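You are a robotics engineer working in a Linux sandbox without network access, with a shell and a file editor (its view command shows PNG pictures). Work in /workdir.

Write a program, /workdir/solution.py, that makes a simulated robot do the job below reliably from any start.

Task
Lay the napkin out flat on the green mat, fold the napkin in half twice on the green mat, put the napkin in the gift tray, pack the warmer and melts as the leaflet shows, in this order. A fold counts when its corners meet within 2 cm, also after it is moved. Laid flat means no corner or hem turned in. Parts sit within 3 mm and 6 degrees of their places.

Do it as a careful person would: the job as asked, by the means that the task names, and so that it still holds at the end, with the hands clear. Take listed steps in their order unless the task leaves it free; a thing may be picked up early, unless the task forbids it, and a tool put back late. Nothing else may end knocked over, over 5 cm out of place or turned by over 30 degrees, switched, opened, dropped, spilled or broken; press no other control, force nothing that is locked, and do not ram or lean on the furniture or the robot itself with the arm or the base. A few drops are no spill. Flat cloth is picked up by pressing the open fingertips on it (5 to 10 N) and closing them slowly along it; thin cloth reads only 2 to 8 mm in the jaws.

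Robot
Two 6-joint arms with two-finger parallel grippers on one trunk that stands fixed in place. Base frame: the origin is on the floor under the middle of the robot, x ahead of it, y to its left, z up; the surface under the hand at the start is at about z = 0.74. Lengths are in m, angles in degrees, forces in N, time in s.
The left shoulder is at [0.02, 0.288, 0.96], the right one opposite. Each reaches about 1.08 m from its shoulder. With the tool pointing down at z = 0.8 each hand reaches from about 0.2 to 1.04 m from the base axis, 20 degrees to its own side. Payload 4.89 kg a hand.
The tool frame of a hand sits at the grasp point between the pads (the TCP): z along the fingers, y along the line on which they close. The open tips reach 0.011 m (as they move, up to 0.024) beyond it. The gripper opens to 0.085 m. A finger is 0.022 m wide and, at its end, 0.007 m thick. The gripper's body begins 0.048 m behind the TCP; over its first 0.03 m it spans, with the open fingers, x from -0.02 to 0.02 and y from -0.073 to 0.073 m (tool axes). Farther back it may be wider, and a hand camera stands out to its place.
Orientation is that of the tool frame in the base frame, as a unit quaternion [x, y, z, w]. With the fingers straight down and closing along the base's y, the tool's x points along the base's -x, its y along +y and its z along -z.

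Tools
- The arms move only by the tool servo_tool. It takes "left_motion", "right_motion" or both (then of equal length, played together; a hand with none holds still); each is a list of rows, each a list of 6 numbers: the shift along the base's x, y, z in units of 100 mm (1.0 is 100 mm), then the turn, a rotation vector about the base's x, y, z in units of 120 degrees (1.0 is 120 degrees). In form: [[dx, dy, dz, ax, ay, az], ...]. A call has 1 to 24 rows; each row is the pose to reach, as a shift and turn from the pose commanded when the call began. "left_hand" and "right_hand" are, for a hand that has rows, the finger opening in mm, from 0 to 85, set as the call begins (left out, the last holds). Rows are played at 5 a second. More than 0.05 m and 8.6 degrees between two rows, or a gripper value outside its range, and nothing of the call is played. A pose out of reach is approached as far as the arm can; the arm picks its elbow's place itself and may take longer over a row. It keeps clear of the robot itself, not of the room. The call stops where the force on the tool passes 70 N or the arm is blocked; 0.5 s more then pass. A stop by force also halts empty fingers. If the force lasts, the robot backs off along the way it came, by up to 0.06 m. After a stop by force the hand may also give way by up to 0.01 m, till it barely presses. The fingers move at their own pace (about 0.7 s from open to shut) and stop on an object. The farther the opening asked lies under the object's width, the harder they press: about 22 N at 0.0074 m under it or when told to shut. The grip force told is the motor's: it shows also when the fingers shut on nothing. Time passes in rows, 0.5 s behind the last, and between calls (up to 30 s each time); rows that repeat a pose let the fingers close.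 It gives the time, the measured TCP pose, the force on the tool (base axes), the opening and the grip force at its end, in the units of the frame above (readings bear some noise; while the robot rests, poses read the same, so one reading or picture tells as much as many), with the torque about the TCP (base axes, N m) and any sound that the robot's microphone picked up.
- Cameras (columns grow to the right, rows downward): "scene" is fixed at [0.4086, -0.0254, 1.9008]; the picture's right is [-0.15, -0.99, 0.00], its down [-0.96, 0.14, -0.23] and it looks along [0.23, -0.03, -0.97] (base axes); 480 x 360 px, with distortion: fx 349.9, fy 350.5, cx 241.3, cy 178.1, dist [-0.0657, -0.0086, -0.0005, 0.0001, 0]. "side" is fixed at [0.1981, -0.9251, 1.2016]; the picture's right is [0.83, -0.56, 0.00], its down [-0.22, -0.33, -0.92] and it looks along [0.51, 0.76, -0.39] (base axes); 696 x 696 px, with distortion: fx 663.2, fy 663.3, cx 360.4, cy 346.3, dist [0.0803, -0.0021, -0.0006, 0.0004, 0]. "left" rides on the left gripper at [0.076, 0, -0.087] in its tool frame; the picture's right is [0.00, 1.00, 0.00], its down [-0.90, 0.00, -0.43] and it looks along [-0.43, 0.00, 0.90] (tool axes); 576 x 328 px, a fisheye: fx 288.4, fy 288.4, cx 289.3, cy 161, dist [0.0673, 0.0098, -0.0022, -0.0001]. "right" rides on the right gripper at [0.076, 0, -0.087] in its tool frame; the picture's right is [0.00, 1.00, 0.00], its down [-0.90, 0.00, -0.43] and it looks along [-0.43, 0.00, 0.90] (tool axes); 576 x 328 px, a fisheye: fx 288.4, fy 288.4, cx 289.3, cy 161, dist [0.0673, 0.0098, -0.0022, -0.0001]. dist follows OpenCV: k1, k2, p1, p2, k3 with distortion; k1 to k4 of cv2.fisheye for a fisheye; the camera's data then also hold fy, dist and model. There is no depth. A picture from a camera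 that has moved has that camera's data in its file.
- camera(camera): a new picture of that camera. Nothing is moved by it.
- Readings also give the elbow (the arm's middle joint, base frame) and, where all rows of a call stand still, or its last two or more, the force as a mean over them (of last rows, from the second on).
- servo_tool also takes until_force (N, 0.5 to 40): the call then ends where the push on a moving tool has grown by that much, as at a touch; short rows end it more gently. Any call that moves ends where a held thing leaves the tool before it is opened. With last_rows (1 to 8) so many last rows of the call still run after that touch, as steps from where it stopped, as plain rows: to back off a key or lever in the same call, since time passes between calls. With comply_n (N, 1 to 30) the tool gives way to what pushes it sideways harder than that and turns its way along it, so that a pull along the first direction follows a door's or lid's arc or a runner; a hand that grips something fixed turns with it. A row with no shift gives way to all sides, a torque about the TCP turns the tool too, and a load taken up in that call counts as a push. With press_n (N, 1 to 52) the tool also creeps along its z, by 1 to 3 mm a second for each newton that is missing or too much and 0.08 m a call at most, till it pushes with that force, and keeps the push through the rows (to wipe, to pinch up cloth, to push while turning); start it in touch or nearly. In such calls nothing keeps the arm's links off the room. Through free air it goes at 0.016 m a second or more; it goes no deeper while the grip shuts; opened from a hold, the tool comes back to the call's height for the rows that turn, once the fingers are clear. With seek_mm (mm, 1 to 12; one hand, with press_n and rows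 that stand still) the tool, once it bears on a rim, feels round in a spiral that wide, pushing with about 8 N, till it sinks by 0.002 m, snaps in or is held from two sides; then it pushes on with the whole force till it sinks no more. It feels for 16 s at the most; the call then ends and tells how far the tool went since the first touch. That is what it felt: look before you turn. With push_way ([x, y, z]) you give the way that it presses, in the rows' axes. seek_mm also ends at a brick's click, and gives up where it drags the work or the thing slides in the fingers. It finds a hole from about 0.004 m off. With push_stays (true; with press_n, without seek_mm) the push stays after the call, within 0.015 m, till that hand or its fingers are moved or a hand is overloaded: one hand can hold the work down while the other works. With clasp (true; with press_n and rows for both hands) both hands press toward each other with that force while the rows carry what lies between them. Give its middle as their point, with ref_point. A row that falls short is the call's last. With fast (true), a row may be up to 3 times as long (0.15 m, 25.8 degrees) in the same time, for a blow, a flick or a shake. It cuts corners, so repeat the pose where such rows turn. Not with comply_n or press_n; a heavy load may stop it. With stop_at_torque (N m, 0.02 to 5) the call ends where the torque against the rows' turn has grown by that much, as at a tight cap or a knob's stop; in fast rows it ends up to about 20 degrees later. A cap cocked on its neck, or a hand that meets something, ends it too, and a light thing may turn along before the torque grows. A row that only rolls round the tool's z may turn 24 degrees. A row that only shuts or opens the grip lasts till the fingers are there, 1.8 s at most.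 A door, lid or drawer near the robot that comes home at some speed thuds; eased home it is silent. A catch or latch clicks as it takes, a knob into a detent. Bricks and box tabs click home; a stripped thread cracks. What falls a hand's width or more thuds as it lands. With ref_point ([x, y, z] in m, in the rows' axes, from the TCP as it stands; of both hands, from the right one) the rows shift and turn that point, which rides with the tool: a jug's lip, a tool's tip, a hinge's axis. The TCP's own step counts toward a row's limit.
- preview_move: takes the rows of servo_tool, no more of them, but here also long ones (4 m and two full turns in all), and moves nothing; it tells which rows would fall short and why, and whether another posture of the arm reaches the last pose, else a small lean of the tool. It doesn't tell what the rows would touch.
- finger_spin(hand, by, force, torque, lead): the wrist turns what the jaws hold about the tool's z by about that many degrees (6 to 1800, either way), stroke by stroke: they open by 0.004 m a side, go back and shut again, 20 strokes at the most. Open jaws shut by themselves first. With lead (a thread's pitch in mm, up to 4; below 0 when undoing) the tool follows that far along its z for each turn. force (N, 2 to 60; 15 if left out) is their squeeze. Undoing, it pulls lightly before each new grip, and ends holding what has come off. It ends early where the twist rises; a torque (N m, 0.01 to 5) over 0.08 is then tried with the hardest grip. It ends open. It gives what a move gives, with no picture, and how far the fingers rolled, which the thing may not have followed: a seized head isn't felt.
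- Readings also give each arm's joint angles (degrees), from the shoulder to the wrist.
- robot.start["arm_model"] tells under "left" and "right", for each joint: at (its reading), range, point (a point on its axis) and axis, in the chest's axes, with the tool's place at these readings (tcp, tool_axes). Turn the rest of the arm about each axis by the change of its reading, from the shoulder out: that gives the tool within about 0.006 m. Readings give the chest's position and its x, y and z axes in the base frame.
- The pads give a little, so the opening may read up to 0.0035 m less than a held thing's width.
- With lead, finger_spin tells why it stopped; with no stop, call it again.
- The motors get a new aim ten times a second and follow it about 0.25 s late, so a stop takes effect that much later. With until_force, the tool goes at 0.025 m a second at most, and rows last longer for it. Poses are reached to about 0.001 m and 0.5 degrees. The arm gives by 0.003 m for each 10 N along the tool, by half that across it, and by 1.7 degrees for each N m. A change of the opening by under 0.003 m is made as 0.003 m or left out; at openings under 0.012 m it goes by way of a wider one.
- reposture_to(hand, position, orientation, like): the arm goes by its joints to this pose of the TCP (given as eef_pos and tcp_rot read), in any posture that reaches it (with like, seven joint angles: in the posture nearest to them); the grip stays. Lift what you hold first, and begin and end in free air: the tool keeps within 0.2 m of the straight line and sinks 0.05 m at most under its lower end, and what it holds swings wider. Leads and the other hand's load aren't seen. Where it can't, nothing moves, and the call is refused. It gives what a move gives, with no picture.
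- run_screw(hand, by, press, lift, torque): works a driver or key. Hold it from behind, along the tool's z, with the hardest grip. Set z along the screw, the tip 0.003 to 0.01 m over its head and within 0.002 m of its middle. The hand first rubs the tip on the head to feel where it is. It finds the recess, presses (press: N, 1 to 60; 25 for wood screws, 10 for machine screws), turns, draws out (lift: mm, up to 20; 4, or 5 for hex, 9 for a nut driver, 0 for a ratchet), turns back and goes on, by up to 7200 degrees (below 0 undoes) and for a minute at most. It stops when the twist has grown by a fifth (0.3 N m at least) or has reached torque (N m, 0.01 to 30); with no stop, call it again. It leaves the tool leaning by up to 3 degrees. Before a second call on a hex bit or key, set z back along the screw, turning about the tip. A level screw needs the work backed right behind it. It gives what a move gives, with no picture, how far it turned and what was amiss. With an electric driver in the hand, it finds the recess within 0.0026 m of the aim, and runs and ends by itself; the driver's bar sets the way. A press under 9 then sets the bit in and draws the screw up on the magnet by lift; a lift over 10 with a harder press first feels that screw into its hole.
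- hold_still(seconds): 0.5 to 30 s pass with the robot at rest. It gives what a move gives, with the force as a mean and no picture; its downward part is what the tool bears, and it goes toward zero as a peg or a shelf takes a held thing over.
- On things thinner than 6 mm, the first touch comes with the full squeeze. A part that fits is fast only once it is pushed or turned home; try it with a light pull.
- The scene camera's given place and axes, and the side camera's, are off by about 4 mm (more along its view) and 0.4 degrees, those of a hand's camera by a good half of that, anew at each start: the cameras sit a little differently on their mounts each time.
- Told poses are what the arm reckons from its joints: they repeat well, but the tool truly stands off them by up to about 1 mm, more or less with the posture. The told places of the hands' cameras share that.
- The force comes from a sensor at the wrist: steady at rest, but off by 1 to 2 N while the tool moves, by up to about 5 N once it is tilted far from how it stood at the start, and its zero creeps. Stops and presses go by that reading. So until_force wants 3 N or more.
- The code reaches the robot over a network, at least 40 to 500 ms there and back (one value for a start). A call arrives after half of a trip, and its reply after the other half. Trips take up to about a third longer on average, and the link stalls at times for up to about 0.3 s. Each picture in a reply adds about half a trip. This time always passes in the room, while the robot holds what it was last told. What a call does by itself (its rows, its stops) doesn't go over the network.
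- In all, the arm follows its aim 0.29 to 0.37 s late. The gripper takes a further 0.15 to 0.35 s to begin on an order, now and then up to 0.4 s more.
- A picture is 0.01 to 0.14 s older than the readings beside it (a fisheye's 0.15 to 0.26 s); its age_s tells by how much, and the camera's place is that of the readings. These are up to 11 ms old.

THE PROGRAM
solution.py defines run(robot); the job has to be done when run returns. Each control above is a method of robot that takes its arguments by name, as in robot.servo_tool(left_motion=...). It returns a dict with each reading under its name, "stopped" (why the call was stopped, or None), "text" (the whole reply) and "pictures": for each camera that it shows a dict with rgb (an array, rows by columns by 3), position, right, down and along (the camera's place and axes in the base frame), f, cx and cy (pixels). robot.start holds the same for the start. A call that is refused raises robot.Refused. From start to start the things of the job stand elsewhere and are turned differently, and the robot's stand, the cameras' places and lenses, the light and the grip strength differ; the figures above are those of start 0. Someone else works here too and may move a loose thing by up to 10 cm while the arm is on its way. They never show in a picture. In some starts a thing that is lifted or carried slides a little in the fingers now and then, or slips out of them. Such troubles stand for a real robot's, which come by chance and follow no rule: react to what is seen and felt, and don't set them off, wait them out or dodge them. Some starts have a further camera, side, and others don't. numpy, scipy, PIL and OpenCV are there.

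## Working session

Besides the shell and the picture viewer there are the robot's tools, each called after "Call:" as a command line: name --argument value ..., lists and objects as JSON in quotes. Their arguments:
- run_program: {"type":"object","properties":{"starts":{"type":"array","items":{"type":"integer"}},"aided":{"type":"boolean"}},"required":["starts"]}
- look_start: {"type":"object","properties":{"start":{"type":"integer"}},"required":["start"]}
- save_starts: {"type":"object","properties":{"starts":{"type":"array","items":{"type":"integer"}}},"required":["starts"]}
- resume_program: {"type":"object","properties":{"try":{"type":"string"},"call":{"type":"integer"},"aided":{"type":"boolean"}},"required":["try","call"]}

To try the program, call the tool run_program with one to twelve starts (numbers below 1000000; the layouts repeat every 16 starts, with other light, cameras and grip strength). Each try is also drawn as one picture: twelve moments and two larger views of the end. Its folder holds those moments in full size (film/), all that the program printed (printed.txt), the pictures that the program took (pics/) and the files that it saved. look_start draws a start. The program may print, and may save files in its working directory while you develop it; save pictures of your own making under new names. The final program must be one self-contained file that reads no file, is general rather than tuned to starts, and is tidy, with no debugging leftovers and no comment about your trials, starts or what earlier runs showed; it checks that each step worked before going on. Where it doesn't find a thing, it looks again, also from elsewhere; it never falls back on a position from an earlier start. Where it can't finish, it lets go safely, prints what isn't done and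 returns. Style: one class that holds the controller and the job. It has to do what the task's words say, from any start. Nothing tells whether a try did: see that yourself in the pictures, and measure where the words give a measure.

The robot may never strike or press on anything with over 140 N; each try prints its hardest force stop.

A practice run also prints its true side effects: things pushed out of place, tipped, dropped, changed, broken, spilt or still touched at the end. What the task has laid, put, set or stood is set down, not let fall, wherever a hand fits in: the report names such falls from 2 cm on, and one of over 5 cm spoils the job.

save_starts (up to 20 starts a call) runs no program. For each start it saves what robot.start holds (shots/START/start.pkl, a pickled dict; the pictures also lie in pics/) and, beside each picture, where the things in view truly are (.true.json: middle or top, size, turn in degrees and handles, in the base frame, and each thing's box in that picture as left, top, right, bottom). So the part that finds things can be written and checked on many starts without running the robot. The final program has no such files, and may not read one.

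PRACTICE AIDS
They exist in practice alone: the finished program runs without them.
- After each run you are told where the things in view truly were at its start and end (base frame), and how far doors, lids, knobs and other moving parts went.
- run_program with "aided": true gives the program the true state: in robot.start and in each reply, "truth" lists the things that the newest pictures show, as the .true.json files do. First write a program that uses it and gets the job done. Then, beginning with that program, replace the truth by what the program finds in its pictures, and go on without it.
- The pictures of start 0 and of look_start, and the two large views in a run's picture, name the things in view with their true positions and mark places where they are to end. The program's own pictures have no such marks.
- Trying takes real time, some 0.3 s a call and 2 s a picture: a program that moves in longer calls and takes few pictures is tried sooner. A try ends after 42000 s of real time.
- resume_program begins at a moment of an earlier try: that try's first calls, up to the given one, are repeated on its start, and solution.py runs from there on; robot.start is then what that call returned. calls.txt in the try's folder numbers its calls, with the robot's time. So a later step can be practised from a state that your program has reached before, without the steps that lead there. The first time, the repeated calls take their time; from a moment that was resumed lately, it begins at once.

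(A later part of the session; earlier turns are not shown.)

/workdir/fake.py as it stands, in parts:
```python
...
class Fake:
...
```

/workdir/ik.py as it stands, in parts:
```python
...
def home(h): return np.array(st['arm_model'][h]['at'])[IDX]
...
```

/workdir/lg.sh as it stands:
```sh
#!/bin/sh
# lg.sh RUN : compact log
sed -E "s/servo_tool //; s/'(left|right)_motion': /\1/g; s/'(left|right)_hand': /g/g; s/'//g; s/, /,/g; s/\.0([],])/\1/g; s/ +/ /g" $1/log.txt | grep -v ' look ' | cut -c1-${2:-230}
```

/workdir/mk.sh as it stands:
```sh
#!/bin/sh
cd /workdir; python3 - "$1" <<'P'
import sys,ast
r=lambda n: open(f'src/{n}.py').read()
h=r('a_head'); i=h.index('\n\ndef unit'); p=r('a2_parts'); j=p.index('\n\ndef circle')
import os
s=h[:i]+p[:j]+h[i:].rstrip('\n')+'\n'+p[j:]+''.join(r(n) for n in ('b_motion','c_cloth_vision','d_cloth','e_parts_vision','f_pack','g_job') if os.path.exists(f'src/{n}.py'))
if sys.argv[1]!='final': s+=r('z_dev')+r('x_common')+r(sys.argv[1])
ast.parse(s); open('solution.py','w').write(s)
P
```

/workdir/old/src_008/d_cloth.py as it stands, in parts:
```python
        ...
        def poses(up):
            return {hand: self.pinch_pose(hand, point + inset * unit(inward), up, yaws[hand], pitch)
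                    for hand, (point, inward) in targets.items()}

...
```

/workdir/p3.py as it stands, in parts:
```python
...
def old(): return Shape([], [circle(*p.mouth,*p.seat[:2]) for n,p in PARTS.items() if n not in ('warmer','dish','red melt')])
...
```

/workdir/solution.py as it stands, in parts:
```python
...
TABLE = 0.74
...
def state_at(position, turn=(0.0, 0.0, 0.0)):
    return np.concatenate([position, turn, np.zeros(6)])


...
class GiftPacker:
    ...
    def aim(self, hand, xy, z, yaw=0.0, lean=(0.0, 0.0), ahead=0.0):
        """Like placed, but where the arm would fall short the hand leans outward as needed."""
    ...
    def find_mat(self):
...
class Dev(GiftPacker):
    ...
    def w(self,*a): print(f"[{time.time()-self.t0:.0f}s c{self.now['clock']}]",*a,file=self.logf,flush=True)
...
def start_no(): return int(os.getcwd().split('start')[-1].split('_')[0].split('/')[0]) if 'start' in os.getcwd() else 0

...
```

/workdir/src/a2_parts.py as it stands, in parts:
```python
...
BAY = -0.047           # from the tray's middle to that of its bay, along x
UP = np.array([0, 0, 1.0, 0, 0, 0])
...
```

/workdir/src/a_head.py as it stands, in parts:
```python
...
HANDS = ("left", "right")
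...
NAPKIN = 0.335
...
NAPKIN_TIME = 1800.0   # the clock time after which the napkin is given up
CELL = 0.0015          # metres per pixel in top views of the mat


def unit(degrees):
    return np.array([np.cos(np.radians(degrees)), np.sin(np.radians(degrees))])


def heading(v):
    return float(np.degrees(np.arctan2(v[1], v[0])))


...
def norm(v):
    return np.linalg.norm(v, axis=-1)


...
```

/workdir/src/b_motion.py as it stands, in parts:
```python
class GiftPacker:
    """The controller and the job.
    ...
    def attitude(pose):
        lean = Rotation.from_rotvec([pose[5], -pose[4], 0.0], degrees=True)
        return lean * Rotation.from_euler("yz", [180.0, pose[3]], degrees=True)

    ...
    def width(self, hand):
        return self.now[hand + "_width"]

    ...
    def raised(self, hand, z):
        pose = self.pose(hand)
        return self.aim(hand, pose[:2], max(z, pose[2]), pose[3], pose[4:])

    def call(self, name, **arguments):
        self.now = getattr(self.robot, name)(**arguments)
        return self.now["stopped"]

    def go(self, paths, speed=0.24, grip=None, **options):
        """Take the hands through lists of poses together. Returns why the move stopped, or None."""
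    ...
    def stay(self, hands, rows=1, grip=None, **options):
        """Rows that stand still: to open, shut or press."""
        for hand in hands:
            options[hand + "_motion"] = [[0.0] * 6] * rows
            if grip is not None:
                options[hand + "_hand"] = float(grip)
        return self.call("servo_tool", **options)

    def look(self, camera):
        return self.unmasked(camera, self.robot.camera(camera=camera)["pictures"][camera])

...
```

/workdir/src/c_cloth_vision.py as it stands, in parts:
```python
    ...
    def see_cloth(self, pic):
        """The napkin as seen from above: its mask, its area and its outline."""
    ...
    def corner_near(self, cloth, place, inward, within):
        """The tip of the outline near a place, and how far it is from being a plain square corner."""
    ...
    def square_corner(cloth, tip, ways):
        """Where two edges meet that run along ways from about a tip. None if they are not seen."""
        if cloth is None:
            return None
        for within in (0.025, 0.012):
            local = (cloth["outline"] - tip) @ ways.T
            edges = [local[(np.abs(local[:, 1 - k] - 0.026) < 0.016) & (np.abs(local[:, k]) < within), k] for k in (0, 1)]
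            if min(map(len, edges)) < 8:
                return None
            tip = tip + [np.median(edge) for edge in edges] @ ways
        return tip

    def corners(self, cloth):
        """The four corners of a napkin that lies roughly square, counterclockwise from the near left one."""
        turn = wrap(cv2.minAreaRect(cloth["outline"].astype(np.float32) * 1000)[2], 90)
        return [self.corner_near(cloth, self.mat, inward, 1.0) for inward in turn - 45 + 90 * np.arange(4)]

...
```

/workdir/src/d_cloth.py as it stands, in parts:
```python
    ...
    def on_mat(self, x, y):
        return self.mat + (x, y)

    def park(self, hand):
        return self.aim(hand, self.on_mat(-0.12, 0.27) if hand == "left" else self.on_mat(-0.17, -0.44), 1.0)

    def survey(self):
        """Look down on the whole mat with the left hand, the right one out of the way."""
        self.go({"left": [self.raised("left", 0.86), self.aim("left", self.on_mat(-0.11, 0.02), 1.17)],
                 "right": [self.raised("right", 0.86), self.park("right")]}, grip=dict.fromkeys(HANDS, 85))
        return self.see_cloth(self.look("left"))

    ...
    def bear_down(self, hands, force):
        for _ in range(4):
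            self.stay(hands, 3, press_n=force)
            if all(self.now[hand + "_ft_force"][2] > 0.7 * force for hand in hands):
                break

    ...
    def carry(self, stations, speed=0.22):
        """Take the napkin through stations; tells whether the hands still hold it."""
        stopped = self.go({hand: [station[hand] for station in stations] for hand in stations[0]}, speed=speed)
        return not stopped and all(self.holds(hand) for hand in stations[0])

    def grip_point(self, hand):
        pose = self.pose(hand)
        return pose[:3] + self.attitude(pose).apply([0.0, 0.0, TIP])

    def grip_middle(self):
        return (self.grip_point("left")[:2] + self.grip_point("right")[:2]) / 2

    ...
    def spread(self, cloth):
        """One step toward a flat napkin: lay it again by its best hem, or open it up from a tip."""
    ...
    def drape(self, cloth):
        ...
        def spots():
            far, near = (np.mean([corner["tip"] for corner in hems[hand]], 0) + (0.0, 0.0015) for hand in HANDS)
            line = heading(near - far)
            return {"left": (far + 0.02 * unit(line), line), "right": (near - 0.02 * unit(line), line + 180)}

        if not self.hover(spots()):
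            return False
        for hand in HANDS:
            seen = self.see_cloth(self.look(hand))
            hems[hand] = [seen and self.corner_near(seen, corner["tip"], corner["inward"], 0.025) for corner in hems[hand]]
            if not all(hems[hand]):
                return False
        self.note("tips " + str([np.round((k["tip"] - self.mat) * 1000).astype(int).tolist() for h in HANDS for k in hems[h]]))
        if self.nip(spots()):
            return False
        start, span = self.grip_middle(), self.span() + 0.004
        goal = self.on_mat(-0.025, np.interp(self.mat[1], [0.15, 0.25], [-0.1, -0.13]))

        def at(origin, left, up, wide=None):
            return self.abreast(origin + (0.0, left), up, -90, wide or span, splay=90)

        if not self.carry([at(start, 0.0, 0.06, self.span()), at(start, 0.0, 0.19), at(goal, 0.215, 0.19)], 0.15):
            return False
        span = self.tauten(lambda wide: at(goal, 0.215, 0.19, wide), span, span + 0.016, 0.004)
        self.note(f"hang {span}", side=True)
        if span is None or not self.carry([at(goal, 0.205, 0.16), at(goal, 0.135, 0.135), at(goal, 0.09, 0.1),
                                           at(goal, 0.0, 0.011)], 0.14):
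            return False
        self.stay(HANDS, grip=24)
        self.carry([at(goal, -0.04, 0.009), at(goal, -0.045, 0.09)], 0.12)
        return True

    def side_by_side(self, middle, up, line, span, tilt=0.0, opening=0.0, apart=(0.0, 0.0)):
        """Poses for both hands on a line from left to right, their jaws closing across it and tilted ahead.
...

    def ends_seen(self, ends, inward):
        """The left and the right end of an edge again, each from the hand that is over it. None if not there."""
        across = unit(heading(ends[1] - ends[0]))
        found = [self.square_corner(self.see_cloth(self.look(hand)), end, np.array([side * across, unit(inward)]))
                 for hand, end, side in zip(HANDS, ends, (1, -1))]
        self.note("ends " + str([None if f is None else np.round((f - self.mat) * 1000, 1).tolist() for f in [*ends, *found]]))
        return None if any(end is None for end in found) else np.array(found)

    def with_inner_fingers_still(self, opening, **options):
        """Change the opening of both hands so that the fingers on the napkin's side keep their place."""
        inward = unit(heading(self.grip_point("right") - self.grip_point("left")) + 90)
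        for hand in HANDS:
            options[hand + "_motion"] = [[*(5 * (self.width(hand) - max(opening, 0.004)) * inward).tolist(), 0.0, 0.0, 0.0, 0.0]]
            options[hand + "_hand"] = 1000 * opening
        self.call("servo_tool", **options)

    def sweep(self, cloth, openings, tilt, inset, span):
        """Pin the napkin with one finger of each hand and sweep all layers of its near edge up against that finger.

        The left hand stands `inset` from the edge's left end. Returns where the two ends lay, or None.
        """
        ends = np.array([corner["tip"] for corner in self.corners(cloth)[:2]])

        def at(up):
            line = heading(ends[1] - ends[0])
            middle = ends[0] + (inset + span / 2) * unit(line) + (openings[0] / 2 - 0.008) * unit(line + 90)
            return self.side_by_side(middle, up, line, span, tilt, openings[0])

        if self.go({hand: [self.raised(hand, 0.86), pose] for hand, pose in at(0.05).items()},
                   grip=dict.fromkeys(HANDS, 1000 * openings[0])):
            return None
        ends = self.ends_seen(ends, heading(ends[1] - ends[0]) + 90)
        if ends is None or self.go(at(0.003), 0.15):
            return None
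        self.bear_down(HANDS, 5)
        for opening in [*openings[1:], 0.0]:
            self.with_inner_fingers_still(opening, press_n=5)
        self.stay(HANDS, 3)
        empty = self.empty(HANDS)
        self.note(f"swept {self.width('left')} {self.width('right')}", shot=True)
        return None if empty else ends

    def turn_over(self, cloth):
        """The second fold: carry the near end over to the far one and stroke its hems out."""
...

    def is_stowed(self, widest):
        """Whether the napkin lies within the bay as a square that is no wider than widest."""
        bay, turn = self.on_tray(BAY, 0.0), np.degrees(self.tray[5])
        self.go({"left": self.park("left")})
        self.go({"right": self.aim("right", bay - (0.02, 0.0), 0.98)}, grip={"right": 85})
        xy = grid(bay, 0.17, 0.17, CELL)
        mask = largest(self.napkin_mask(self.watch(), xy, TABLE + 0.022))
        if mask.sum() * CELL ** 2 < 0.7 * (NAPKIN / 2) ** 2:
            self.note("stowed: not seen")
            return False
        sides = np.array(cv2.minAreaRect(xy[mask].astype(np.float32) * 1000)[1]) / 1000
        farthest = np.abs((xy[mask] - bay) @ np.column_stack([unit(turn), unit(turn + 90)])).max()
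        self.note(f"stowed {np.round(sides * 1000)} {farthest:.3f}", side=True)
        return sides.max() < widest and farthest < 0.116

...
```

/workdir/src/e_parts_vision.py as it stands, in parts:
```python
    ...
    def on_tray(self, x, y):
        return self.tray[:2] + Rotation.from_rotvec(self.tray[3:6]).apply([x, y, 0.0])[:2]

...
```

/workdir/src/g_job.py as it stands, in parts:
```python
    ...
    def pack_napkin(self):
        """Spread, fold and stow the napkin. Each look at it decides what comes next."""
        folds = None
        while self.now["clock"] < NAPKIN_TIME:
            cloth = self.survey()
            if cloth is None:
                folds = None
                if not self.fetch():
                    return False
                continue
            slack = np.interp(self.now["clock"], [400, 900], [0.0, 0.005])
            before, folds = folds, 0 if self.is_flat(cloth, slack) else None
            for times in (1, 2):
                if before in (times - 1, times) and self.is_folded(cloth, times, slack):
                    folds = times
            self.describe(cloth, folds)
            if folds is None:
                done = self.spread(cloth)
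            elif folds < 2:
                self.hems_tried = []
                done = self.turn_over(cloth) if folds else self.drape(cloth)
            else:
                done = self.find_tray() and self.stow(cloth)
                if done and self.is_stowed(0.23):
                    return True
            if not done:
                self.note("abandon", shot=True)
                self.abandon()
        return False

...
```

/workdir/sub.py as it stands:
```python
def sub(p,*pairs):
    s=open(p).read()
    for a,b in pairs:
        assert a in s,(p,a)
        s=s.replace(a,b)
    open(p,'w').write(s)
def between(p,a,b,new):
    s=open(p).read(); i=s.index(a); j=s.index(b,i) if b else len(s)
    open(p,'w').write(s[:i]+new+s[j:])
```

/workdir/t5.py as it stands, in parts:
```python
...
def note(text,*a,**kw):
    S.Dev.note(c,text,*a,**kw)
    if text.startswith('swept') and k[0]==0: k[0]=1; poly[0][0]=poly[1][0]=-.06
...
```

```bash
cd /workdir && cp src/d_cloth.py old/d_cloth_037.py && python3 - <<'E'
from sub import *
import re
s=open('src/d_cloth.py').read()
i=s.index('    def ends_seen('); j=s.index('    def is_stowed(')
new='''    def ends_seen(self, ends, inward, within=0.0):
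        """The left and the right end of an edge again, each from the hand that is over it. None if not there.

        Ends that are known only roughly are first sought `within` that distance.
        """
        across, found = unit(heading(ends[1] - ends[0])), []
        for hand, end, side in zip(HANDS, ends, (1, -1)):
            cloth, ways = self.see_cloth(self.look(hand)), np.array([side * across, unit(inward)])
            corner = cloth and self.corner_near(cloth, end, heading(ways.sum(0)), within or 0.028)
            if not corner:
                self.note("ends not seen " + hand, cloth, [end])
                return None
            found.append(self.square_corner(cloth, corner["tip"] if within else end, ways))
        self.note("ends " + str(np.round((np.array([*ends, *found]) - self.mat) * 1000, 1).tolist()))
        return np.array(found)

    def open_from(self, fingers, opening, **options):
        """Change the opening of both hands; their inner (1) or their outer (-1) fingers keep their place."""
        inward = unit(heading(self.grip_point("right") - self.grip_point("left")) + 90)
        for hand in HANDS:
            jaws = self.attitude(self.pose(hand)).apply([0.0, 1.0, 0.0])
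            jaws = fingers * jaws * np.sign(jaws[:2] @ inward) * (1.0, 1.0, fingers < 0)
            options[hand + "_motion"] = [[*(5 * (self.width(hand) - max(opening, 0.004)) * jaws).tolist(), 0.0, 0.0, 0.0]]
            options[hand + "_hand"] = 1000 * opening
        self.call("servo_tool", **options)

    def sweep(self, ends, sweep):
        """Pin the napkin with one finger of each hand and sweep all layers of an edge up against that finger.

        Returns where the left and the right end of the edge lay, or None.
        """
        def at(up):
            line, opening = heading(ends[1] - ends[0]), sweep.openings[0]
            middle = ends[0] + (sweep.inset + sweep.span / 2) * unit(line) + (opening / 2 - sweep.gap) * unit(line + 90)
            return self.side_by_side(middle, up, line, sweep.span, sweep.tilt, opening, sweep.apart)

        if self.go({hand: [self.raised(hand, 0.88), pose + 0.07 * UP, pose] for hand, pose in at(0.05).items()},
                   grip=dict.fromkeys(HANDS, 1000 * sweep.openings[0])):
            return None
        ends = self.ends_seen(ends, heading(ends[1] - ends[0]) + 90)
        if ends is None or self.go(at(0.003), 0.15):
            return None
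        self.bear_down(HANDS, sweep.force)
        for opening in [*sweep.openings[1:], 0.0]:
            self.open_from(1, opening, press_n=sweep.force)
        self.stay(HANDS, 3)
        empty = self.empty(HANDS)
        self.note(f"swept {self.width('left')} {self.width('right')}", shot=True)
        return None if empty else ends

    def double_back(self, cloth):
        """The second fold: hang the napkin by its near end, lay the other end down and bring the held one back on it.

        The fold comes to face the tray, as far as the left wrist turns.
        """
        near = self.sweep(np.array([corner["tip"] for corner in self.corners(cloth)[:2]]), HEM_SWEEP)
        if near is None:
            return False
        start, span, line = self.grip_middle(), self.span(), heading(near[1] - near[0])
        from_left = (start - near[0]) @ unit(line)
        way = np.interp(self.mat[1], [0.1, 0.3], self.WAYS)
        tail = self.on_mat(-0.06, -0.09) - NAPKIN / 4 * unit(way)

        def lifted(ahead, up):
            return self.side_by_side(start + ahead * unit(line + 90), up, line, span)

        def held(middle, up, line, tilt=0.0):
            share = np.clip(-(line + 90) / 60, 0.0, 1.0)
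            return self.side_by_side(middle, up, line, span - 0.003 * share, tilt, apart=(5 * share, 13 * share))

        def swung(share):
            return held(start + share * (tail - 0.048 * unit(way) - start) + 0.07 * (1 - share) * unit(line + 90),
                        0.345, line + share * (way - 90 - line))

        def laid(ahead, up):
            return held(tail + ahead * unit(way), up, way - 90)

        def landed(ahead, up, share=1.0):
            line = heading(ends[1] - ends[0])
            return held(ends[0] + from_left * unit(line) + (ahead + self.SHORT) * unit(line + 90), up, line, share * self.LEAN)

        if not self.carry([lifted(0.01, 0.025), lifted(0.04, 0.06), lifted(0.09, 0.1)], 0.14):
            return False
        below = self.see_cloth(self.look("left"))
        self.note("lifted", below)
        if below is not None and (((below["outline"] - near[0]) @ unit(line + 90)) < 0.045).sum() > 40:
            self.carry([lifted(0.04, 0.06), lifted(0.01, 0.025), lifted(0.0, 0.008)], 0.16)
            return False
        if not self.carry([lifted(0.1, 0.2), swung(0.0)], 0.18):
            return False
        self.note("hang", side=True)
        if self.SHAKE:
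            self.rock(swung(0.0), span)
            self.note("rocked", side=True)
        if not self.carry([swung(share) for share in np.linspace(0.25, 1, 4)], 0.18):
            return False
        self.note("turned", side=True)
        if not self.carry([laid(-0.038, 0.31), laid(0.042, 0.283), laid(0.102, 0.235), laid(0.252, 0.1)], 0.16):
            return False
        self.note("laid", side=True)
        if not self.carry([laid(0.202, 0.115), laid(0.122, 0.11), laid(0.085, 0.09)], 0.14):
            return False
        ends = self.ends_seen(tail + np.outer([-1, 1], NAPKIN / 4 * unit(way - 90)), way, 0.06)
        if ends is None or not self.carry([landed(0.028, 0.05, 0.5)], 0.1):
            return False
        again = self.ends_seen(ends, heading(ends[1] - ends[0]) + 90)
        ends = ends if again is None else again
        if not self.carry([landed(0.008, 0.025), landed(0.0, 0.009)], 0.08):
            return False
        self.note("down", shot=True)
        self.open_from(-1, 0.03)
        self.note("opened", shot=True)
        self.go({hand: [self.pose(hand) - np.pad(self.attitude(self.pose(hand)).apply([0.0, 0.0, 0.06]), (0, 3))]
                 for hand in HANDS}, 0.1)
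        return True

    def rock(self, poses, span):
        """Tilt the held edge to and fro, less each time, so that the hanging layers settle alike."""
        middle = np.pad((poses["left"][:2] + poses["right"][:2]) / 2, (0, 4))
        stations = []
        for angle in np.radians([12, -12, 8, -5, 2, 0]):
            stations.append({hand: pose + side * span / 2 * np.sin(angle) * UP
                             - (1 - np.cos(angle)) * (pose - middle) * (1, 1, 0, 0, 0, 0)
                             for (hand, pose), side in zip(poses.items(), (1, -1))})
        return self.carry(stations, 0.5 * span)

    def stow(self, cloth):
        """Take the folded napkin by the edge that faces the tray and draw it over the rim into the bay."""
        ends = np.array([corner["tip"] for corner in self.corners(cloth)[1:3]])
        ends = self.sweep(ends, FOLD_SWEEP._replace(inset=(norm(ends[1] - ends[0]) - FOLD_SWEEP.span) / 2))
        if ends is None:
            return False
        start, span, line = self.grip_middle(), self.span(), heading(ends[1] - ends[0])
        square = np.degrees(self.tray[5])

        def held(middle, up, share):
            return self.side_by_side(middle, up, line + share * (square - line), span, apart=FOLD_SWEEP.apart)

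        def over_bay(left, up, share=1.0):
            return held(self.on_tray(BAY + 0.004, left), up, share)

        if not self.carry([held(start - 0.015 * unit(line + 90), 0.012, 0.1), over_bay(0.145, 0.054, 0.7),
                           over_bay(0.06, 0.054)], 0.1):
            return False
        self.note("over", side=True)
        if not self.carry([over_bay(-0.046, 0.036), over_bay(-0.066, 0.026)], 0.08):
            return False
        self.note("landed", side=True, shot=True)
        self.open_from(1, 0.026)
        self.go({hand: self.pose(hand) + 0.09 * UP for hand in HANDS}, 0.12)
        return True

'''
s=s[:i]+new+s[j:]
s=s.replace('''            if not all(hems[hand]):
                return False
''','''            if not all(hems[hand]):
                return False
        if max(norm(old["tip"] - new["tip"]) for old, new in zip(corners, hems["right"] + hems["left"])) > 0.012:
            self.note("raised corner")
            return self.spread(self.survey() or cloth)
''').replace("+ (0.0, 0.0015) for hand","+ (0.0, 0.0035) for hand")
s=s.replace('''        self.note(f"hang {span}", side=True)
''','''        self.note(f"hang {span}", side=True)
        if span is not None and self.SHAKE:
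            self.rock(at(goal, 0.215, 0.215, span - 0.002), span)
            self.carry([at(goal, 0.215, 0.19)])
            self.note("rocked", side=True)
''')
open('src/d_cloth.py','w').write(s)
sub('src/c_cloth_vision.py',('''from about a tip. None if they are not seen."""
        if cloth is None:
            return None
        for within''','''from about a tip; the tip itself if they are not seen."""
        for within'''),('''            if min(map(len, edges)) < 8:
                return None
            tip = tip''','''            if min(map(len, edges)) < 8:
                break
            tip = tip'''))
sub('src/g_job.py',("self.turn_over(cloth)","self.double_back(cloth)"))
sub('src/a_head.py',('''CELL = 0.0015          # metres per pixel in top views of the mat
''','''CELL = 0.0015          # metres per pixel in top views of the mat

# How two hands take an edge: the openings that their jaws go through, the gap between the edge and the outer
# fingers, the tilt toward the napkin, the push, where the hands stand along the edge, and how their wrists lean apart.
Sweep = namedtuple("Sweep", "openings gap tilt force inset span apart")
HEM_SWEEP = Sweep([0.043], 0.008, 3.0, 5, 0.013, 0.139, (0.0, 0.0))
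FOLD_SWEEP = Sweep([0.038, 0.016], 0.012, 2.0, 3, 0.016, 0.136, (13.0, 5.5))
'''))
E
sed -n 1,42p src/a2_parts.py | cut -c1-170; cat > ik2.py <<'E'
import numpy as np,solution as S,ik
c=S.GiftPacker.__new__(S.GiftPacker); u=S.unit
S.WRIST_TURN=250
for M in ik.MATS:
    M=np.array(M); out=[]
    for way in (-90,-75,-60):
        tail=M+(-0.06,-0.09)-0.084*u(way); r=[]
        for ahead,up,tilt in ((-0.048,0.345,0),(0.02,0.01,0),(0.02,0.01,30)):
            q={h:ik.home(h) for h in S.HANDS}
            for f in (0,0.5,1):
                P=c.side_by_side(tail+ahead*u(way),up,-90+f*way,0.136,tilt*f,apart=(5*f,13*f))
                for h in S.HANDS: q[h],e=ik.ik(h,P[h],q[h])
            r.append(f"{q['left'][5]:.0f}"+(f" R{np.round(P['right'][4:]).astype(int).tolist()}" if tilt else ''))
        out.append(f'{way}: '+' '.join(r))
    print(M,' | '.join(out))
E
./mk.sh run24 && python3 ik2.py
```

```text
BOARD = 0.752
BLOCK = 0.772          # the top of the tray's socket block
RIM = 0.778
TRAY = np.array([0.317, 0.222])
BAY = -0.047           # from the tray's middle to that of its bay, along x
UP = np.array([0, 0, 1.0, 0, 0, 0])


# profile and rims: circles (radius, height); hue and vivid: see likeness; seat: from the tray's middle;
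# mouth: the circle (radius, z) that the part goes into; hold: the fingertips' height on the part.
class Part(namedtuple("Part", "profile rims hue vivid seat mouth hold")):
    radius = property(lambda self: max(self.profile)[0])
    half = property(lambda self: self.profile[-1][1] / 2)


MELT = ([(0.0138, 0.0), (0.0145, 0.001), (0.0145, 0.0178), (0.012, 0.021)], [(0.0145, 0.018)])
PARTS = {
    "tealight": Part([(0.019, 0.0), (0.019, 0.017)], [(0.019, 0.017)], 84, 0.55,
                     (0.105, 0.0548, 0.758), (0.0296, BLOCK), 0.011),
    "warmer": Part([(0.029, 0.0), (0.029, 0.0576)], [(0.029, 0.0576), (0.0244, 0.0576)], 183, 0.2,
                   (0.105, 0.0548, 0.765), (0.0296, BLOCK), 0.03),
    "dish": Part([(0.024, 0.0), (0.0292, 0.008), (0.0292, 0.021)], [(0.0292, 0.021)], None, 0.0,
                 (0.105, 0.0548, 0.816), (0.0291, 0.8226), 0.009),
    "red melt": Part(*MELT, 1, 0.7, (0.105, 0.0548, 0.826), (0.0292, 0.837), 0.012),
    "purple melt": Part(*MELT, -55, 0.45, (0.1304, -0.0718, 0.765), (0.0157, BLOCK), 0.009),
    "orange melt": Part(*MELT, 59, 0.6, (0.1304, -0.0201, 0.765), (0.0157, BLOCK), 0.009),
    "green melt": Part(*MELT, 132, 0.35, (0.0796, -0.0718, 0.765), (0.0157, BLOCK), 0.009),
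    "pink melt": Part(*MELT, -20, 0.3, (0.0796, -0.0201, 0.765), (0.0157, BLOCK), 0.009),
}


def circle(radius, z, x=0.0, y=0.0):
    return np.column_stack([radius * unit(np.arange(0, 360, 7.5)).T + (x, y), np.full(48, z)])


def nudged(pic, error):
    """The picture with its camera shifted and turned a little, in the camera's own axes."""
    axes = np.array([pic["right"], pic["down"], pic["along"]])
    right, down, along = Rotation.from_rotvec(error[3:]).as_matrix() @ axes
    return dict(pic, position=pic["position"] + error[:3] @ axes, right=right, down=down, along=along)


[0.698 0.098] -90: -168 -163 -174 R[13, -30] | -75: -154 -149 -157 R[20, -26] | -60: -139 -135 -140 R[26, -19]
[0.798 0.148] -90: -173 -168 -179 R[13, -30] | -75: -159 -154 -163 R[20, -26] | -60: -145 -140 -146 R[26, -19]
[0.748 0.148] -90: -173 -167 -179 R[13, -30] | -75: -159 -154 -163 R[20, -26] | -60: -144 -140 -146 R[26, -19]
[0.648 0.098] -90: -167 -162 -173 R[13, -30] | -75: -153 -148 -157 R[20, -26] | -60: -138 -134 -140 R[26, -19]
[0.748 0.298] -90: -184 -179 -192 R[36, -27] | -75: -171 -166 -178 R[20, -26] | -60: -157 -152 -162 R[26, -19]
[0.798 0.248] -90: -180 -175 -187 R[31, -30] | -75: -167 -162 -172 R[20, -26] | -60: -153 -148 -156 R[26, -19]
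[0.648 0.148] -90: -171 -166 -178 R[13, -30] | -75: -158 -152 -162 R[20, -26] | -60: -143 -138 -146 R[26, -19]
[0.598 0.248] -90: -180 -174 -189 R[13, -30] | -75: -168 -161 -175 R[20, -26] | -60: -154 -147 -160 R[26, -19]
[0.698 0.248] -90: -180 -175 -188 R[13, -30] | -75: -167 -161 -173 R[20, -26] | -60: -153 -148 -157 R[26, -19]
```

```bash
cd /workdir && python3 - <<'E'
from sub import *
s=open('src/d_cloth.py').read()
i=s.index('    def open_from('); j=s.index('    def sweep(')
o=open('old/d_cloth_037.py').read(); a=o.index('    def with_inner_fingers_still'); b=o.index('    def sweep(')
s=s[:i]+o[a:b]+s[j:]
s=s.replace('self.open_from(1, opening,','self.with_inner_fingers_still(opening,').replace('self.open_from(1, 0.026)','self.with_inner_fingers_still(0.026)').replace('self.open_from(-1, 0.03)','self.stay(HANDS, grip=34)').replace('landed(0.0, 0.009)','landed(0.0, 0.011)').replace('self.on_mat(-0.06, -0.09)','self.on_mat(-0.095, -0.085)')
open('src/d_cloth.py','w').write(s)
E
cat > src/run28.py <<'E'
def run(robot):
    global TABLE
    c=Dev(robot); c.fits=[]; j=start_no()
    c.find_mat(); TABLE=0.81; c.SHAKE=False; c.SHORT=0.02
    c.tray=state_at([*c.on_mat(-0.066,-0.355),0.0])
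    c.note=lambda t,*a,**k: c.w('N',t); c.holds=lambda *a: True; c.bear_down=lambda *a: None; c.see_cloth=lambda p: None; c.look=lambda h: None
    c.with_inner_fingers_still=lambda o,**k: c.stay(HANDS,grip=1000*o); c.ends_seen=lambda e,*a: e
    for c.LEAN,c.WAYS in ((30,[-81,-65]),(0,[-90,-77]),(30,[0,0])):
        c.w('VAR',c.LEAN,c.WAYS)
        c.go({'left':[c.raised('left',0.95),c.aim('left',c.on_mat(-0.11,0.02),1.17)],'right':[c.raised('right',0.95),c.park('right')]})
        c.corners=lambda cl:[{'tip':c.on_mat(*p)} for p in ((-0.19,0.03),(-0.19,-0.135),(0.14,-0.135),(0.14,0.03))]
        c.w('RESULT',c.double_back(None))
        if c.LEAN and c.WAYS[0]:
            c.go({'left':[c.raised('left',0.95),c.aim('left',c.on_mat(-0.11,0.02),1.17)],'right':[c.raised('right',0.95),c.park('right')]})
            way=np.interp(c.mat[1],[0.1,0.3],c.WAYS)
            c.corners=lambda cl:[{'tip':c.on_mat(-0.095,-0.085)+0.118*unit(way+90+135+90*k)} for k in range(4)]
            c.w('RESULT',c.stow(None))
E
./mk.sh run28 && cat > t8.py <<'E'
import sys,os,numpy as np,fake,importlib.util
sp=importlib.util.spec_from_file_location('s','/workdir/solution.py'); S=importlib.util.module_from_spec(sp); sp.loader.exec_module(S)
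os.makedirs('/tmp/f',exist_ok=True)
f=fake.Fake(int(sys.argv[1]),None); os.chdir('/tmp/f'); S.run(f)
E
python3 t8.py 4 && grep -E "RESULT|VAR|SHORT|STOP" /tmp/f/log.txt
```

```text
[0s c0.0] VAR 30 [-81, -65]
[0s c28.1] RESULT True
[0s c53.9] RESULT True
[0s c53.9] VAR 0 [-90, -77]
[0s c86.0] RESULT True
[0s c86.0] VAR 30 [0, 0]
[0s c116.7] RESULT True
```

Call:
run_program --starts '[3,4,5,12]' --aided true

```text
start 3: the program ran to its end; ended at 52 s after 25 calls; force stops 0; side effects: none; picture: runs/046_start3/film.png
truly, at the start (base frame, m): napkin middle [0.622, 0.118, 0.765], its own corners [[0.561, 0.192, 0.753], [0.588, 0.094, 0.741], [0.559, 0.118, 0.771], [0.707, 0.107, 0.779]], 17% lying open; green mat top [0.648, 0.098, 0.74], turned -90.0 degrees; gift tray top [0.535, -0.257, 0.758], turned -90.0 degrees; beeswax tealight middle [0.502, -0.446, 0.764], turned -140.0 degrees; melt warmer middle [0.709, -0.466, 0.781], turned 17.0 degrees; warmer dish middle [0.624, -0.527, 0.762], turned -170.0 degrees; pink wax melt middle [0.557, -0.549, 0.762], turned -90.0 degrees; green wax melt middle [0.639, -0.448, 0.762], turned -47.0 degrees; orange wax melt middle [0.536, -0.502, 0.762], turned 97.0 degrees; purple wax melt middle [0.575, -0.406, 0.762], turned 141.0 degrees; red wax melt middle [0.449, -0.53, 0.762], turned -137.0 degrees; gift board middle [0.586, -0.372, 0.746], turned -90.0 degrees; gift tray middle [0.582, -0.257, 0.765], turned -90.0 degrees; gift leaflet middle [0.937, -0.357, 0.873], turned -78.0 degrees
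truly, at the end (base frame, m): napkin middle [0.622, 0.118, 0.765], its own corners [[0.561, 0.192, 0.753], [0.588, 0.094, 0.741], [0.559, 0.118, 0.771], [0.707, 0.107, 0.779]], 17% lying open; green mat top [0.648, 0.098, 0.74], turned -90.0 degrees; gift tray top [0.535, -0.257, 0.758], turned -90.0 degrees; beeswax tealight middle [0.502, -0.446, 0.764], turned -140.0 degrees; melt warmer middle [0.709, -0.466, 0.781], turned 17.0 degrees; warmer dish middle [0.624, -0.527, 0.762], turned -170.0 degrees; pink wax melt middle [0.557, -0.549, 0.762], turned -90.0 degrees; green wax melt middle [0.639, -0.448, 0.762], turned -47.0 degrees; orange wax melt middle [0.536, -0.502, 0.762], turned 97.0 degrees; purple wax melt middle [0.575, -0.406, 0.762], turned 141.0 degrees; red wax melt middle [0.449, -0.53, 0.762], turned -137.0 degrees; gift tray middle [0.582, -0.257, 0.765], turned -90.0 degrees; gift board middle [0.586, -0.372, 0.746], turned -90.0 degrees; gift leaflet middle [0.937, -0.357, 0.873], turned -78.0 degrees

start 4: the program ran to its end; ended at 58 s after 23 calls; force stops 0; side effects: none; picture: runs/046_start4/film.png
truly, at the start (base frame, m): napkin middle [0.788, 0.305, 0.762], its own corners [[0.717, 0.354, 0.748], [0.738, 0.261, 0.741], [0.724, 0.298, 0.748], [0.841, 0.342, 0.781]], 18% lying open; green mat top [0.748, 0.298, 0.74], turned -90.0 degrees; gift tray top [0.635, -0.057, 0.758], turned -90.0 degrees; beeswax tealight middle [0.588, -0.227, 0.764], turned -90.0 degrees; melt warmer middle [0.811, -0.226, 0.781], turned -159.0 degrees; warmer dish middle [0.769, -0.347, 0.762], turned -90.0 degrees; pink wax melt middle [0.679, -0.362, 0.762], turned -90.0 degrees; green wax melt middle [0.737, -0.232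, 0.762], turned 13.0 degrees; orange wax melt middle [0.651, -0.298, 0.762], turned 160.0 degrees; purple wax melt middle [0.702, -0.305, 0.762], turned -172.0 degrees; red wax melt middle [0.532, -0.409, 0.762], turned 41.0 degrees; gift board middle [0.686, -0.172, 0.746], turned -90.0 degrees; gift tray middle [0.682, -0.057, 0.765], turned -90.0 degrees; gift leaflet middle [1.041, -0.185, 0.873], turned -74.0 degrees; blue t-shirt middle [0.877, -0.547, 0.775], its own corners (two of the hem, then the upper outer ends) [[0.796, -0.542, 0.742], [0.872, -0.524, 0.741], [0.893, -0.645, 0.741], [0.816, -0.474, 0.743]], the middle of its top edge [0.969, -0.6, 0.742], 17% lying open
truly, at the end (base frame, m): napkin middle [0.788, 0.305, 0.762], its own corners [[0.717, 0.354, 0.748], [0.738, 0.261, 0.741], [0.724, 0.298, 0.748], [0.841, 0.342, 0.781]], 18% lying open; green mat top [0.748, 0.298, 0.74], turned -90.0 degrees; gift tray top [0.635, -0.057, 0.758], turned -90.0 degrees; beeswax tealight middle [0.588, -0.227, 0.764], turned -90.0 degrees; melt warmer middle [0.811, -0.226, 0.781], turned -159.0 degrees; warmer dish middle [0.769, -0.347, 0.762], turned -90.0 degrees; pink wax melt middle [0.679, -0.362, 0.762], turned -90.0 degrees; green wax melt middle [0.737, -0.232, 0.762], turned 13.0 degrees; orange wax melt middle [0.651, -0.298, 0.762], turned 160.0 degrees; purple wax melt middle [0.702, -0.305, 0.762], turned -172.0 degrees; red wax melt middle [0.532, -0.409, 0.762], turned 41.0 degrees; gift tray middle [0.682, -0.057, 0.765], turned -90.0 degrees; gift board middle [0.686, -0.172, 0.746], turned -90.0 degrees

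start 5: the program ran to its end; ended at 47 s after 23 calls; force stops 0; side effects: none; picture: runs/046_start5/film.png
truly, at the start (base frame, m): napkin middle [0.742, 0.257, 0.763], its own corners [[0.656, 0.305, 0.742], [0.71, 0.211, 0.741], [0.683, 0.242, 0.76], [0.885, 0.238, 0.741]], 21% lying open; green mat top [0.798, 0.248, 0.74], turned -90.0 degrees; gift tray top [0.685, -0.107, 0.758], turned -90.0 degrees; beeswax tealight middle [0.638, -0.277, 0.764], turned -90.0 degrees; melt warmer middle [0.804, -0.285, 0.781], turned 76.0 degrees; warmer dish middle [0.87, -0.397, 0.762], turned -110.0 degrees; pink wax melt middle [0.728, -0.265, 0.762], turned -11.0 degrees; green wax melt middle [0.657, -0.376, 0.762], turned -68.0 degrees; orange wax melt middle [0.888, -0.315, 0.762], turned -149.0 degrees; purple wax melt middle [0.716, -0.315, 0.762], turned -23.0 degrees; red wax melt middle [0.624, -0.474, 0.756], turned 122.0 degrees; gift board middle [0.736, -0.222, 0.746], turned -90.0 degrees; gift tray middle [0.732, -0.107, 0.765], turned -90.0 degrees
truly, at the end (base frame, m): napkin middle [0.742, 0.257, 0.763], its own corners [[0.656, 0.305, 0.742], [0.71, 0.211, 0.741], [0.683, 0.242, 0.76], [0.885, 0.238, 0.741]], 21% lying open; green mat top [0.798, 0.248, 0.74], turned -90.0 degrees; gift tray top [0.685, -0.107, 0.758], turned -90.0 degrees; beeswax tealight middle [0.638, -0.277, 0.764], turned -90.0 degrees; melt warmer middle [0.804, -0.285, 0.781], turned 76.0 degrees; warmer dish middle [0.87, -0.397, 0.762], turned -110.0 degrees; pink wax melt middle [0.728, -0.265, 0.762], turned -11.0 degrees; green wax melt middle [0.657, -0.376, 0.762], turned -68.0 degrees; orange wax melt middle [0.888, -0.315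, 0.762], turned -149.0 degrees; purple wax melt middle [0.716, -0.315, 0.762], turned -23.0 degrees; red wax melt middle [0.624, -0.474, 0.756], turned 122.0 degrees; gift tray middle [0.732, -0.107, 0.765], turned -90.0 degrees; gift board middle [0.736, -0.222, 0.746], turned -90.0 degrees; gift leaflet middle [1.089, -0.21, 0.873], turned -79.0 degrees

start 12: the program ran to its end; ended at 50 s after 25 calls; force stops 0; side effects: none; picture: runs/046_start12/film.png
truly, at the start (base frame, m): napkin middle [0.615, 0.292, 0.763], its own corners [[0.543, 0.35, 0.743], [0.581, 0.238, 0.741], [0.591, 0.274, 0.801], [0.759, 0.303, 0.741]], 23% lying open; green mat top [0.598, 0.248, 0.74], turned -90.0 degrees; gift tray top [0.485, -0.107, 0.758], turned -90.0 degrees; beeswax tealight middle [0.69, -0.369, 0.764], turned 170.0 degrees; melt warmer middle [0.619, -0.297, 0.781], turned -90.0 degrees; warmer dish middle [0.619, -0.397, 0.762], turned -90.0 degrees; pink wax melt middle [0.468, -0.327, 0.762], turned 128.0 degrees; green wax melt middle [0.448, -0.381, 0.762], turned -81.0 degrees; orange wax melt middle [0.531, -0.4, 0.762], turned -59.0 degrees; purple wax melt middle [0.523, -0.324, 0.762], turned 85.0 degrees; red wax melt middle [0.398, -0.4, 0.762], turned -180.0 degrees; gift tray middle [0.532, -0.107, 0.765], turned -90.0 degrees; gift board middle [0.536, -0.222, 0.746], turned -90.0 degrees; gift leaflet middle [0.88, -0.136, 0.873], turned -99.0 degrees
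truly, at the end (base frame, m): napkin middle [0.615, 0.292, 0.763], its own corners [[0.543, 0.35, 0.743], [0.581, 0.238, 0.741], [0.591, 0.274, 0.801], [0.759, 0.303, 0.741]], 23% lying open; green mat top [0.598, 0.248, 0.74], turned -90.0 degrees; gift tray top [0.485, -0.107, 0.758], turned -90.0 degrees; beeswax tealight middle [0.69, -0.369, 0.764], turned 170.0 degrees; melt warmer middle [0.619, -0.297, 0.781], turned -90.0 degrees; warmer dish middle [0.619, -0.397, 0.762], turned -90.0 degrees; pink wax melt middle [0.468, -0.327, 0.762], turned 128.0 degrees; green wax melt middle [0.448, -0.381, 0.762], turned -81.0 degrees; orange wax melt middle [0.531, -0.4, 0.762], turned -59.0 degrees; purple wax melt middle [0.523, -0.324, 0.762], turned 85.0 degrees; red wax melt middle [0.398, -0.4, 0.762], turned -180.0 degrees; gift tray middle [0.532, -0.107, 0.765], turned -90.0 degrees; gift board middle [0.536, -0.222, 0.746], turned -90.0 degrees; gift leaflet middle [0.88, -0.136, 0.873], turned -99.0 degrees
```

```bash
cd /workdir; for j in 3 4 5 12; do echo == $j; grep -E "RESULT|VAR|SHORT|STOP| N " runs/046_start$j/log.txt | cut -c1-220; done; ./lg.sh runs/046_start3 | head -14
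```

```text
== 3
[0s c0.0] VAR 30 [-81, -65]
[19s c9.9] N swept 0.0 0.0
[23s c11.9] N lifted
[28s c14.3] N hang
[34s c17.5] N turned
[42s c21.1] N laid
[55s c27.0] N down
[58s c28.6] N opened
[61s c30.1] RESULT True
[84s c42.8] SHORT right [0.0, 0.0, 0.0, -360.159, 0.259, -0.045]
[90s c45.0] RESULT False
[90s c45.0] VAR 0 [-90, -77]
[97s c48.7] RESULT False
[97s c48.7] VAR 30 [0, 0]
[105s c51.7] RESULT False
== 4
[0s c0.0] VAR 30 [-81, -65]
[21s c12.0] N swept 0.0 0.0
[27s c14.4] N lifted
[32s c17.1] N hang
[39s c20.1] N turned
[47s c24.1] N laid
[65s c31.6] N down
[70s c34.4] N opened
[73s c36.5] RESULT True
[101s c49.1] RESULT False
[101s c49.1] VAR 0 [-90, -77]
[116s c54.1] RESULT False
[116s c54.1] VAR 30 [0, 0]
[131s c58.0] RESULT False
== 5
[0s c0.0] VAR 30 [-81, -65]
[17s c9.2] N swept 0.0 0.0
[21s c11.1] N lifted
[27s c13.4] N hang
[32s c16.1] N turned
[40s c19.6] N laid
[52s c25.5] N down
[56s c27.0] N opened
[59s c28.7] RESULT True
[80s c40.2] RESULT False
[80s c40.2] VAR 0 [-90, -77]
[89s c43.9] RESULT False
[89s c43.9] VAR 30 [0, 0]
[96s c46.6] RESULT False
== 12
[0s c0.0] VAR 30 [-81, -65]
[19s c10.3] N swept 0.0 0.0
[23s c12.2] N lifted
[29s c14.4] N hang
[34s c17.1] N turned
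[41s c20.6] N laid
[54s c26.1] N down
[57s c27.6] N opened
[60s c29.3] RESULT True
[83s c41.5] SHORT right [-0.0, -0.0, -0.0, -360.105, 0.121, 0.188]
[89s c43.5] RESULT False
[89s c43.5] VAR 0 [-90, -77]
[97s c46.8] RESULT False
[97s c46.8] VAR 30 [0, 0]
[103s c49.5] RESULT False
[0s c0] VAR 30 [-81,-65]
[4s c1.9] {left5,right5} |l [0.5384,0.1122,1.1702][0,0,0] F[-0.3,0.4,-0.7] w0.0853 g0.1 |r [0.4779,-0.3478,0.9998][-0,0,0] F[0.1,-0.4,0.1] w0.0853 g0.0
[10s c5.5] {left14,g43,right14,g43.0} |l [0.4697,0.1093,0.884][-90,3,-0] F[0.1,0.1,0.2] w0.0429 g0.0 |r [0.4702,-0.0298,0.8845][90,3,-0] F[0,-0.2,-0.1] w0.0432 g0.1
[13s c6.9] {left3,right3} |l [0.4707,0.1084,0.8371][-90,3,-0] F[-0.2,0.1,0.6] w0.0429 g0.1 |r [0.4708,-0.0302,0.8367][90,3,0] F[0.2,-0.7,0.2] w0.0432 g0.1
[16s c8.6] {left1,g0,right1,g0.0} |l [0.4705,0.1085,0.837][-90,3,-0] F[-0.1,0.5,0.2] w0.0 g27.0 |r [0.4708,-0.0302,0.8367][90,3,0] F[0.2,-0.9,0.2] w0.0 g28.6
[19s c9.9] {left3,right3} |l [0.4705,0.1085,0.837][-90,3,-0] F[-0.6,0.2,0.3] w0.0 g27.2 |r [0.4708,-0.0302,0.8366][90,3,0] F[0.1,-0.9,0.1] w0.0 g28.2
[19s c9.9] N swept 0.0 0.0
[23s c11.9] {left6,right6} |l [0.562,0.1082,0.9345][-90,0,0] F[-1.3,0.7,-0.9] w0.0 g26.8 |r [0.5618,-0.0302,0.935][90,0,-0] F[0.2,-0.4,-0.1] w0.0 g28.3
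[23s c11.9] N lifted
[28s c14.3] {left8,right8} |l [0.5415,0.1086,1.1795][-90,-0,0] F[0.2,0.4,-0.4] w0.0 g26.7 |r [0.5418,-0.0299,1.1788][90,-0,-0] F[0.6,-0.8,-0.4] w0.0 g28.1
[28s c14.3] N hang
[34s c17.5] {left12,right12} |l [0.6018,0.1485,1.1803][-171,-5,-1] F[-0.3,-0.4,-0.3] w0.0 g27.0 |r [0.4599,0.1256,1.1818][9,13,2] F[-0.2,-0.5,-0.9] w0.0 g28.2
[34s c17.5] N turned
[42s c21.1] {left14,right14} |l [0.6483,-0.1484,0.9354][-171,-5,-1] F[-0.3,0.9,0] w0.0 g26.6 |r [0.507,-0.1705,0.937][9,13,2] F[-0.3,-0.3,-0.4] w0.0 g28.9
```

```bash
cd /workdir && ./lg.sh runs/046_start3 | sed -n '21,40p'; ./lg.sh runs/046_start4 | sed -n '22,30p'
```

```text
[58s c28.6] N opened
[61s c30.1] {left4,right4} |l [0.6114,0.123,0.8974][-171,-0,-30] F[-1,-0.1,-0.9] w0.0339 g0.1 |r [0.4535,0.0974,0.8978][9,17,-28] F[-1.3,-2.7,0.4] w0.0339 g0.0
[61s c30.1] RESULT True
[71s c35.8] {left24,right24} |l [0.5377,0.1121,1.1701][0,-0,0] F[-0.4,0.1,-0.9] w0.0339 g0.2 |r [0.4778,-0.3479,0.9998][-0,0,-0] F[-0.5,-0.1,-0.1] w0.0339 g0.1
[78s c39.4] {left14,g38,right14,g38.0} |l [0.5128,0.0057,1.0521][5,7,2] F[-1,0.5,0.6] w0.038 g0.1 |r [0.564,-0.1885,0.9758][-256,-3,0] F[-0.1,-0.8,0.3] w0.038 g0.0
[84s c42.8] {left13,g38,right13,g38.0} |l [0.493,-0.0811,0.8857][9,13,4] F[0.1,0.5,0.9] w0.038 g0.1 |r [0.6349,-0.0579,0.8855][-171,-5,1] F[0,-0.6,0.2] w0.038 g0.1
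[84s c42.8] SHORT right [0,0,0,-360.159,0.259,-0.045]
[87s c44] {left24,right24} |l [0.4928,-0.0813,0.885][9,13,4] F[-0.2,0.9,0.9] w0.038 g0.1 |r [0.6345,-0.0575,0.8846][-165,-6,1] F[-0.2,-0.2,0.2] w0.038 g0.1
[90s c45] {left23,right23} |l [0.4927,-0.0812,0.8841][9,13,4] F[-0.1,0.3,0.6] w0.038 g0.0 |r [0.6339,-0.0566,0.8846][-165,-6,1] F[0,-0.3,0.2] w0.038 g0.1
[90s c45] RESULT False
[90s c45] VAR 0 [-90,-77]
[92s c46] {left22,right22} |l [0.4926,-0.0813,0.9036][9,13,4] F[-1,0.2,-0.3] w0.038 g0.0 |r [0.6336,-0.0556,0.8882][-165,-6,1] F[-0.2,-0.8,0] w0.038 g0.0
[95s c47.7] {left18,g43,right18,g43.0} |l [0.4927,-0.0813,0.9036][9,13,4] F[-0.7,0.4,-0.1] w0.0429 g0.1 |r [0.6333,-0.0547,0.8882][-165,-6,1] F[-0.2,-0.8,-0.3] w0.0429 g0.1
[97s c48.7] {left17,g43,right17,g43.0} |l [0.4918,-0.0749,0.9055][6,12,3] F[-0.1,-0.3,0.4] w0.0429 g0.0 |r [0.6331,-0.0536,0.888][-165,-6,1] F[0.2,-0.4,0.4] w0.0429 g0.0
[97s c48.7] RESULT False
[97s c48.7] VAR 30 [0,0]
[100s c49.7] {left22,right22} |l [0.492,-0.0748,0.9183][6,12,4] F[-0.4,0.4,-0.1] w0.0429 g0.0 |r [0.6322,-0.0531,0.8919][-164,-5,0] F[0.4,-0.4,-0.1] w0.0429 g0.0
[102s c50.7] {left18,g43,right18,g43.0} |l [0.4921,-0.0749,0.9184][6,13,4] F[-0.7,0.4,0] w0.0429 g0.0 |r [0.632,-0.0521,0.8922][-164,-5,0] F[0.1,-0.2,0] w0.0429 g0.1
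[105s c51.7] {left17,g43,right17,g43.0} |l [0.4913,-0.069,0.9198][3,12,3] F[-0.3,0,0.4] w0.0429 g0.1 |r [0.6317,-0.0512,0.892][-164,-5,0] F[-0.1,-0.1,-0.2] w0.0429 g0.0
[105s c51.7] RESULT False
[73s c36.5] {left5,right5} |l [0.6788,0.3443,0.8989][-155,8,-29] F[-0.7,-1,-0.6] w0.034 g0.0 |r [0.5332,0.2746,0.8982][25,24,-21] F[2.1,-2.1,-0.4] w0.034 g0.1
[73s c36.5] RESULT True
[85s c41.9] {left22,right22} |l [0.6396,0.3192,1.1693][-0,-0,0] F[0.1,-0.2,0.3] w0.034 g0.1 |r [0.5802,-0.1402,0.9999][0,0,0] F[0.1,0.1,0] w0.034 g0.1
[93s c46] {left15,g38,right15,g38.0} |l [0.6296,0.2076,1.0529][14,6,4] F[-0.3,0,0.6] w0.038 g0.0 |r [0.6729,0.0298,0.9769][112,-1,5] F[0.4,-0.1,0] w0.038 g0.1
[101s c49.1] {left14,g38,right14,g38.0} |l [0.6231,0.1341,0.9763][23,10,6] F[0,0.1,0.6] w0.038 g0.0 |r [0.7366,0.1471,0.9603][-170,-2,9] F[0,0.4,-0.1] w0.038 g0.0
[101s c49.1] RESULT False
[101s c49.1] VAR 0 [-90,-77]
[106s c50.8] {left23,right23} |l [0.6231,0.134,0.9764][23,10,6] F[0.1,0,0.5] w0.038 g0.0 |r [0.737,0.1472,0.9609][-156,-2,9] F[-0.1,0.7,-0.8] w0.038 g0.1
[112s c52.7] {left17,g43,right17,g43.0} |l [0.6232,0.134,0.9764][23,10,6] F[0.2,0,0.5] w0.0428 g0.0 |r [0.7371,0.1472,0.9609][-156,-2,9] F[-0.1,0.6,-0.5] w0.0428 g0.1
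```

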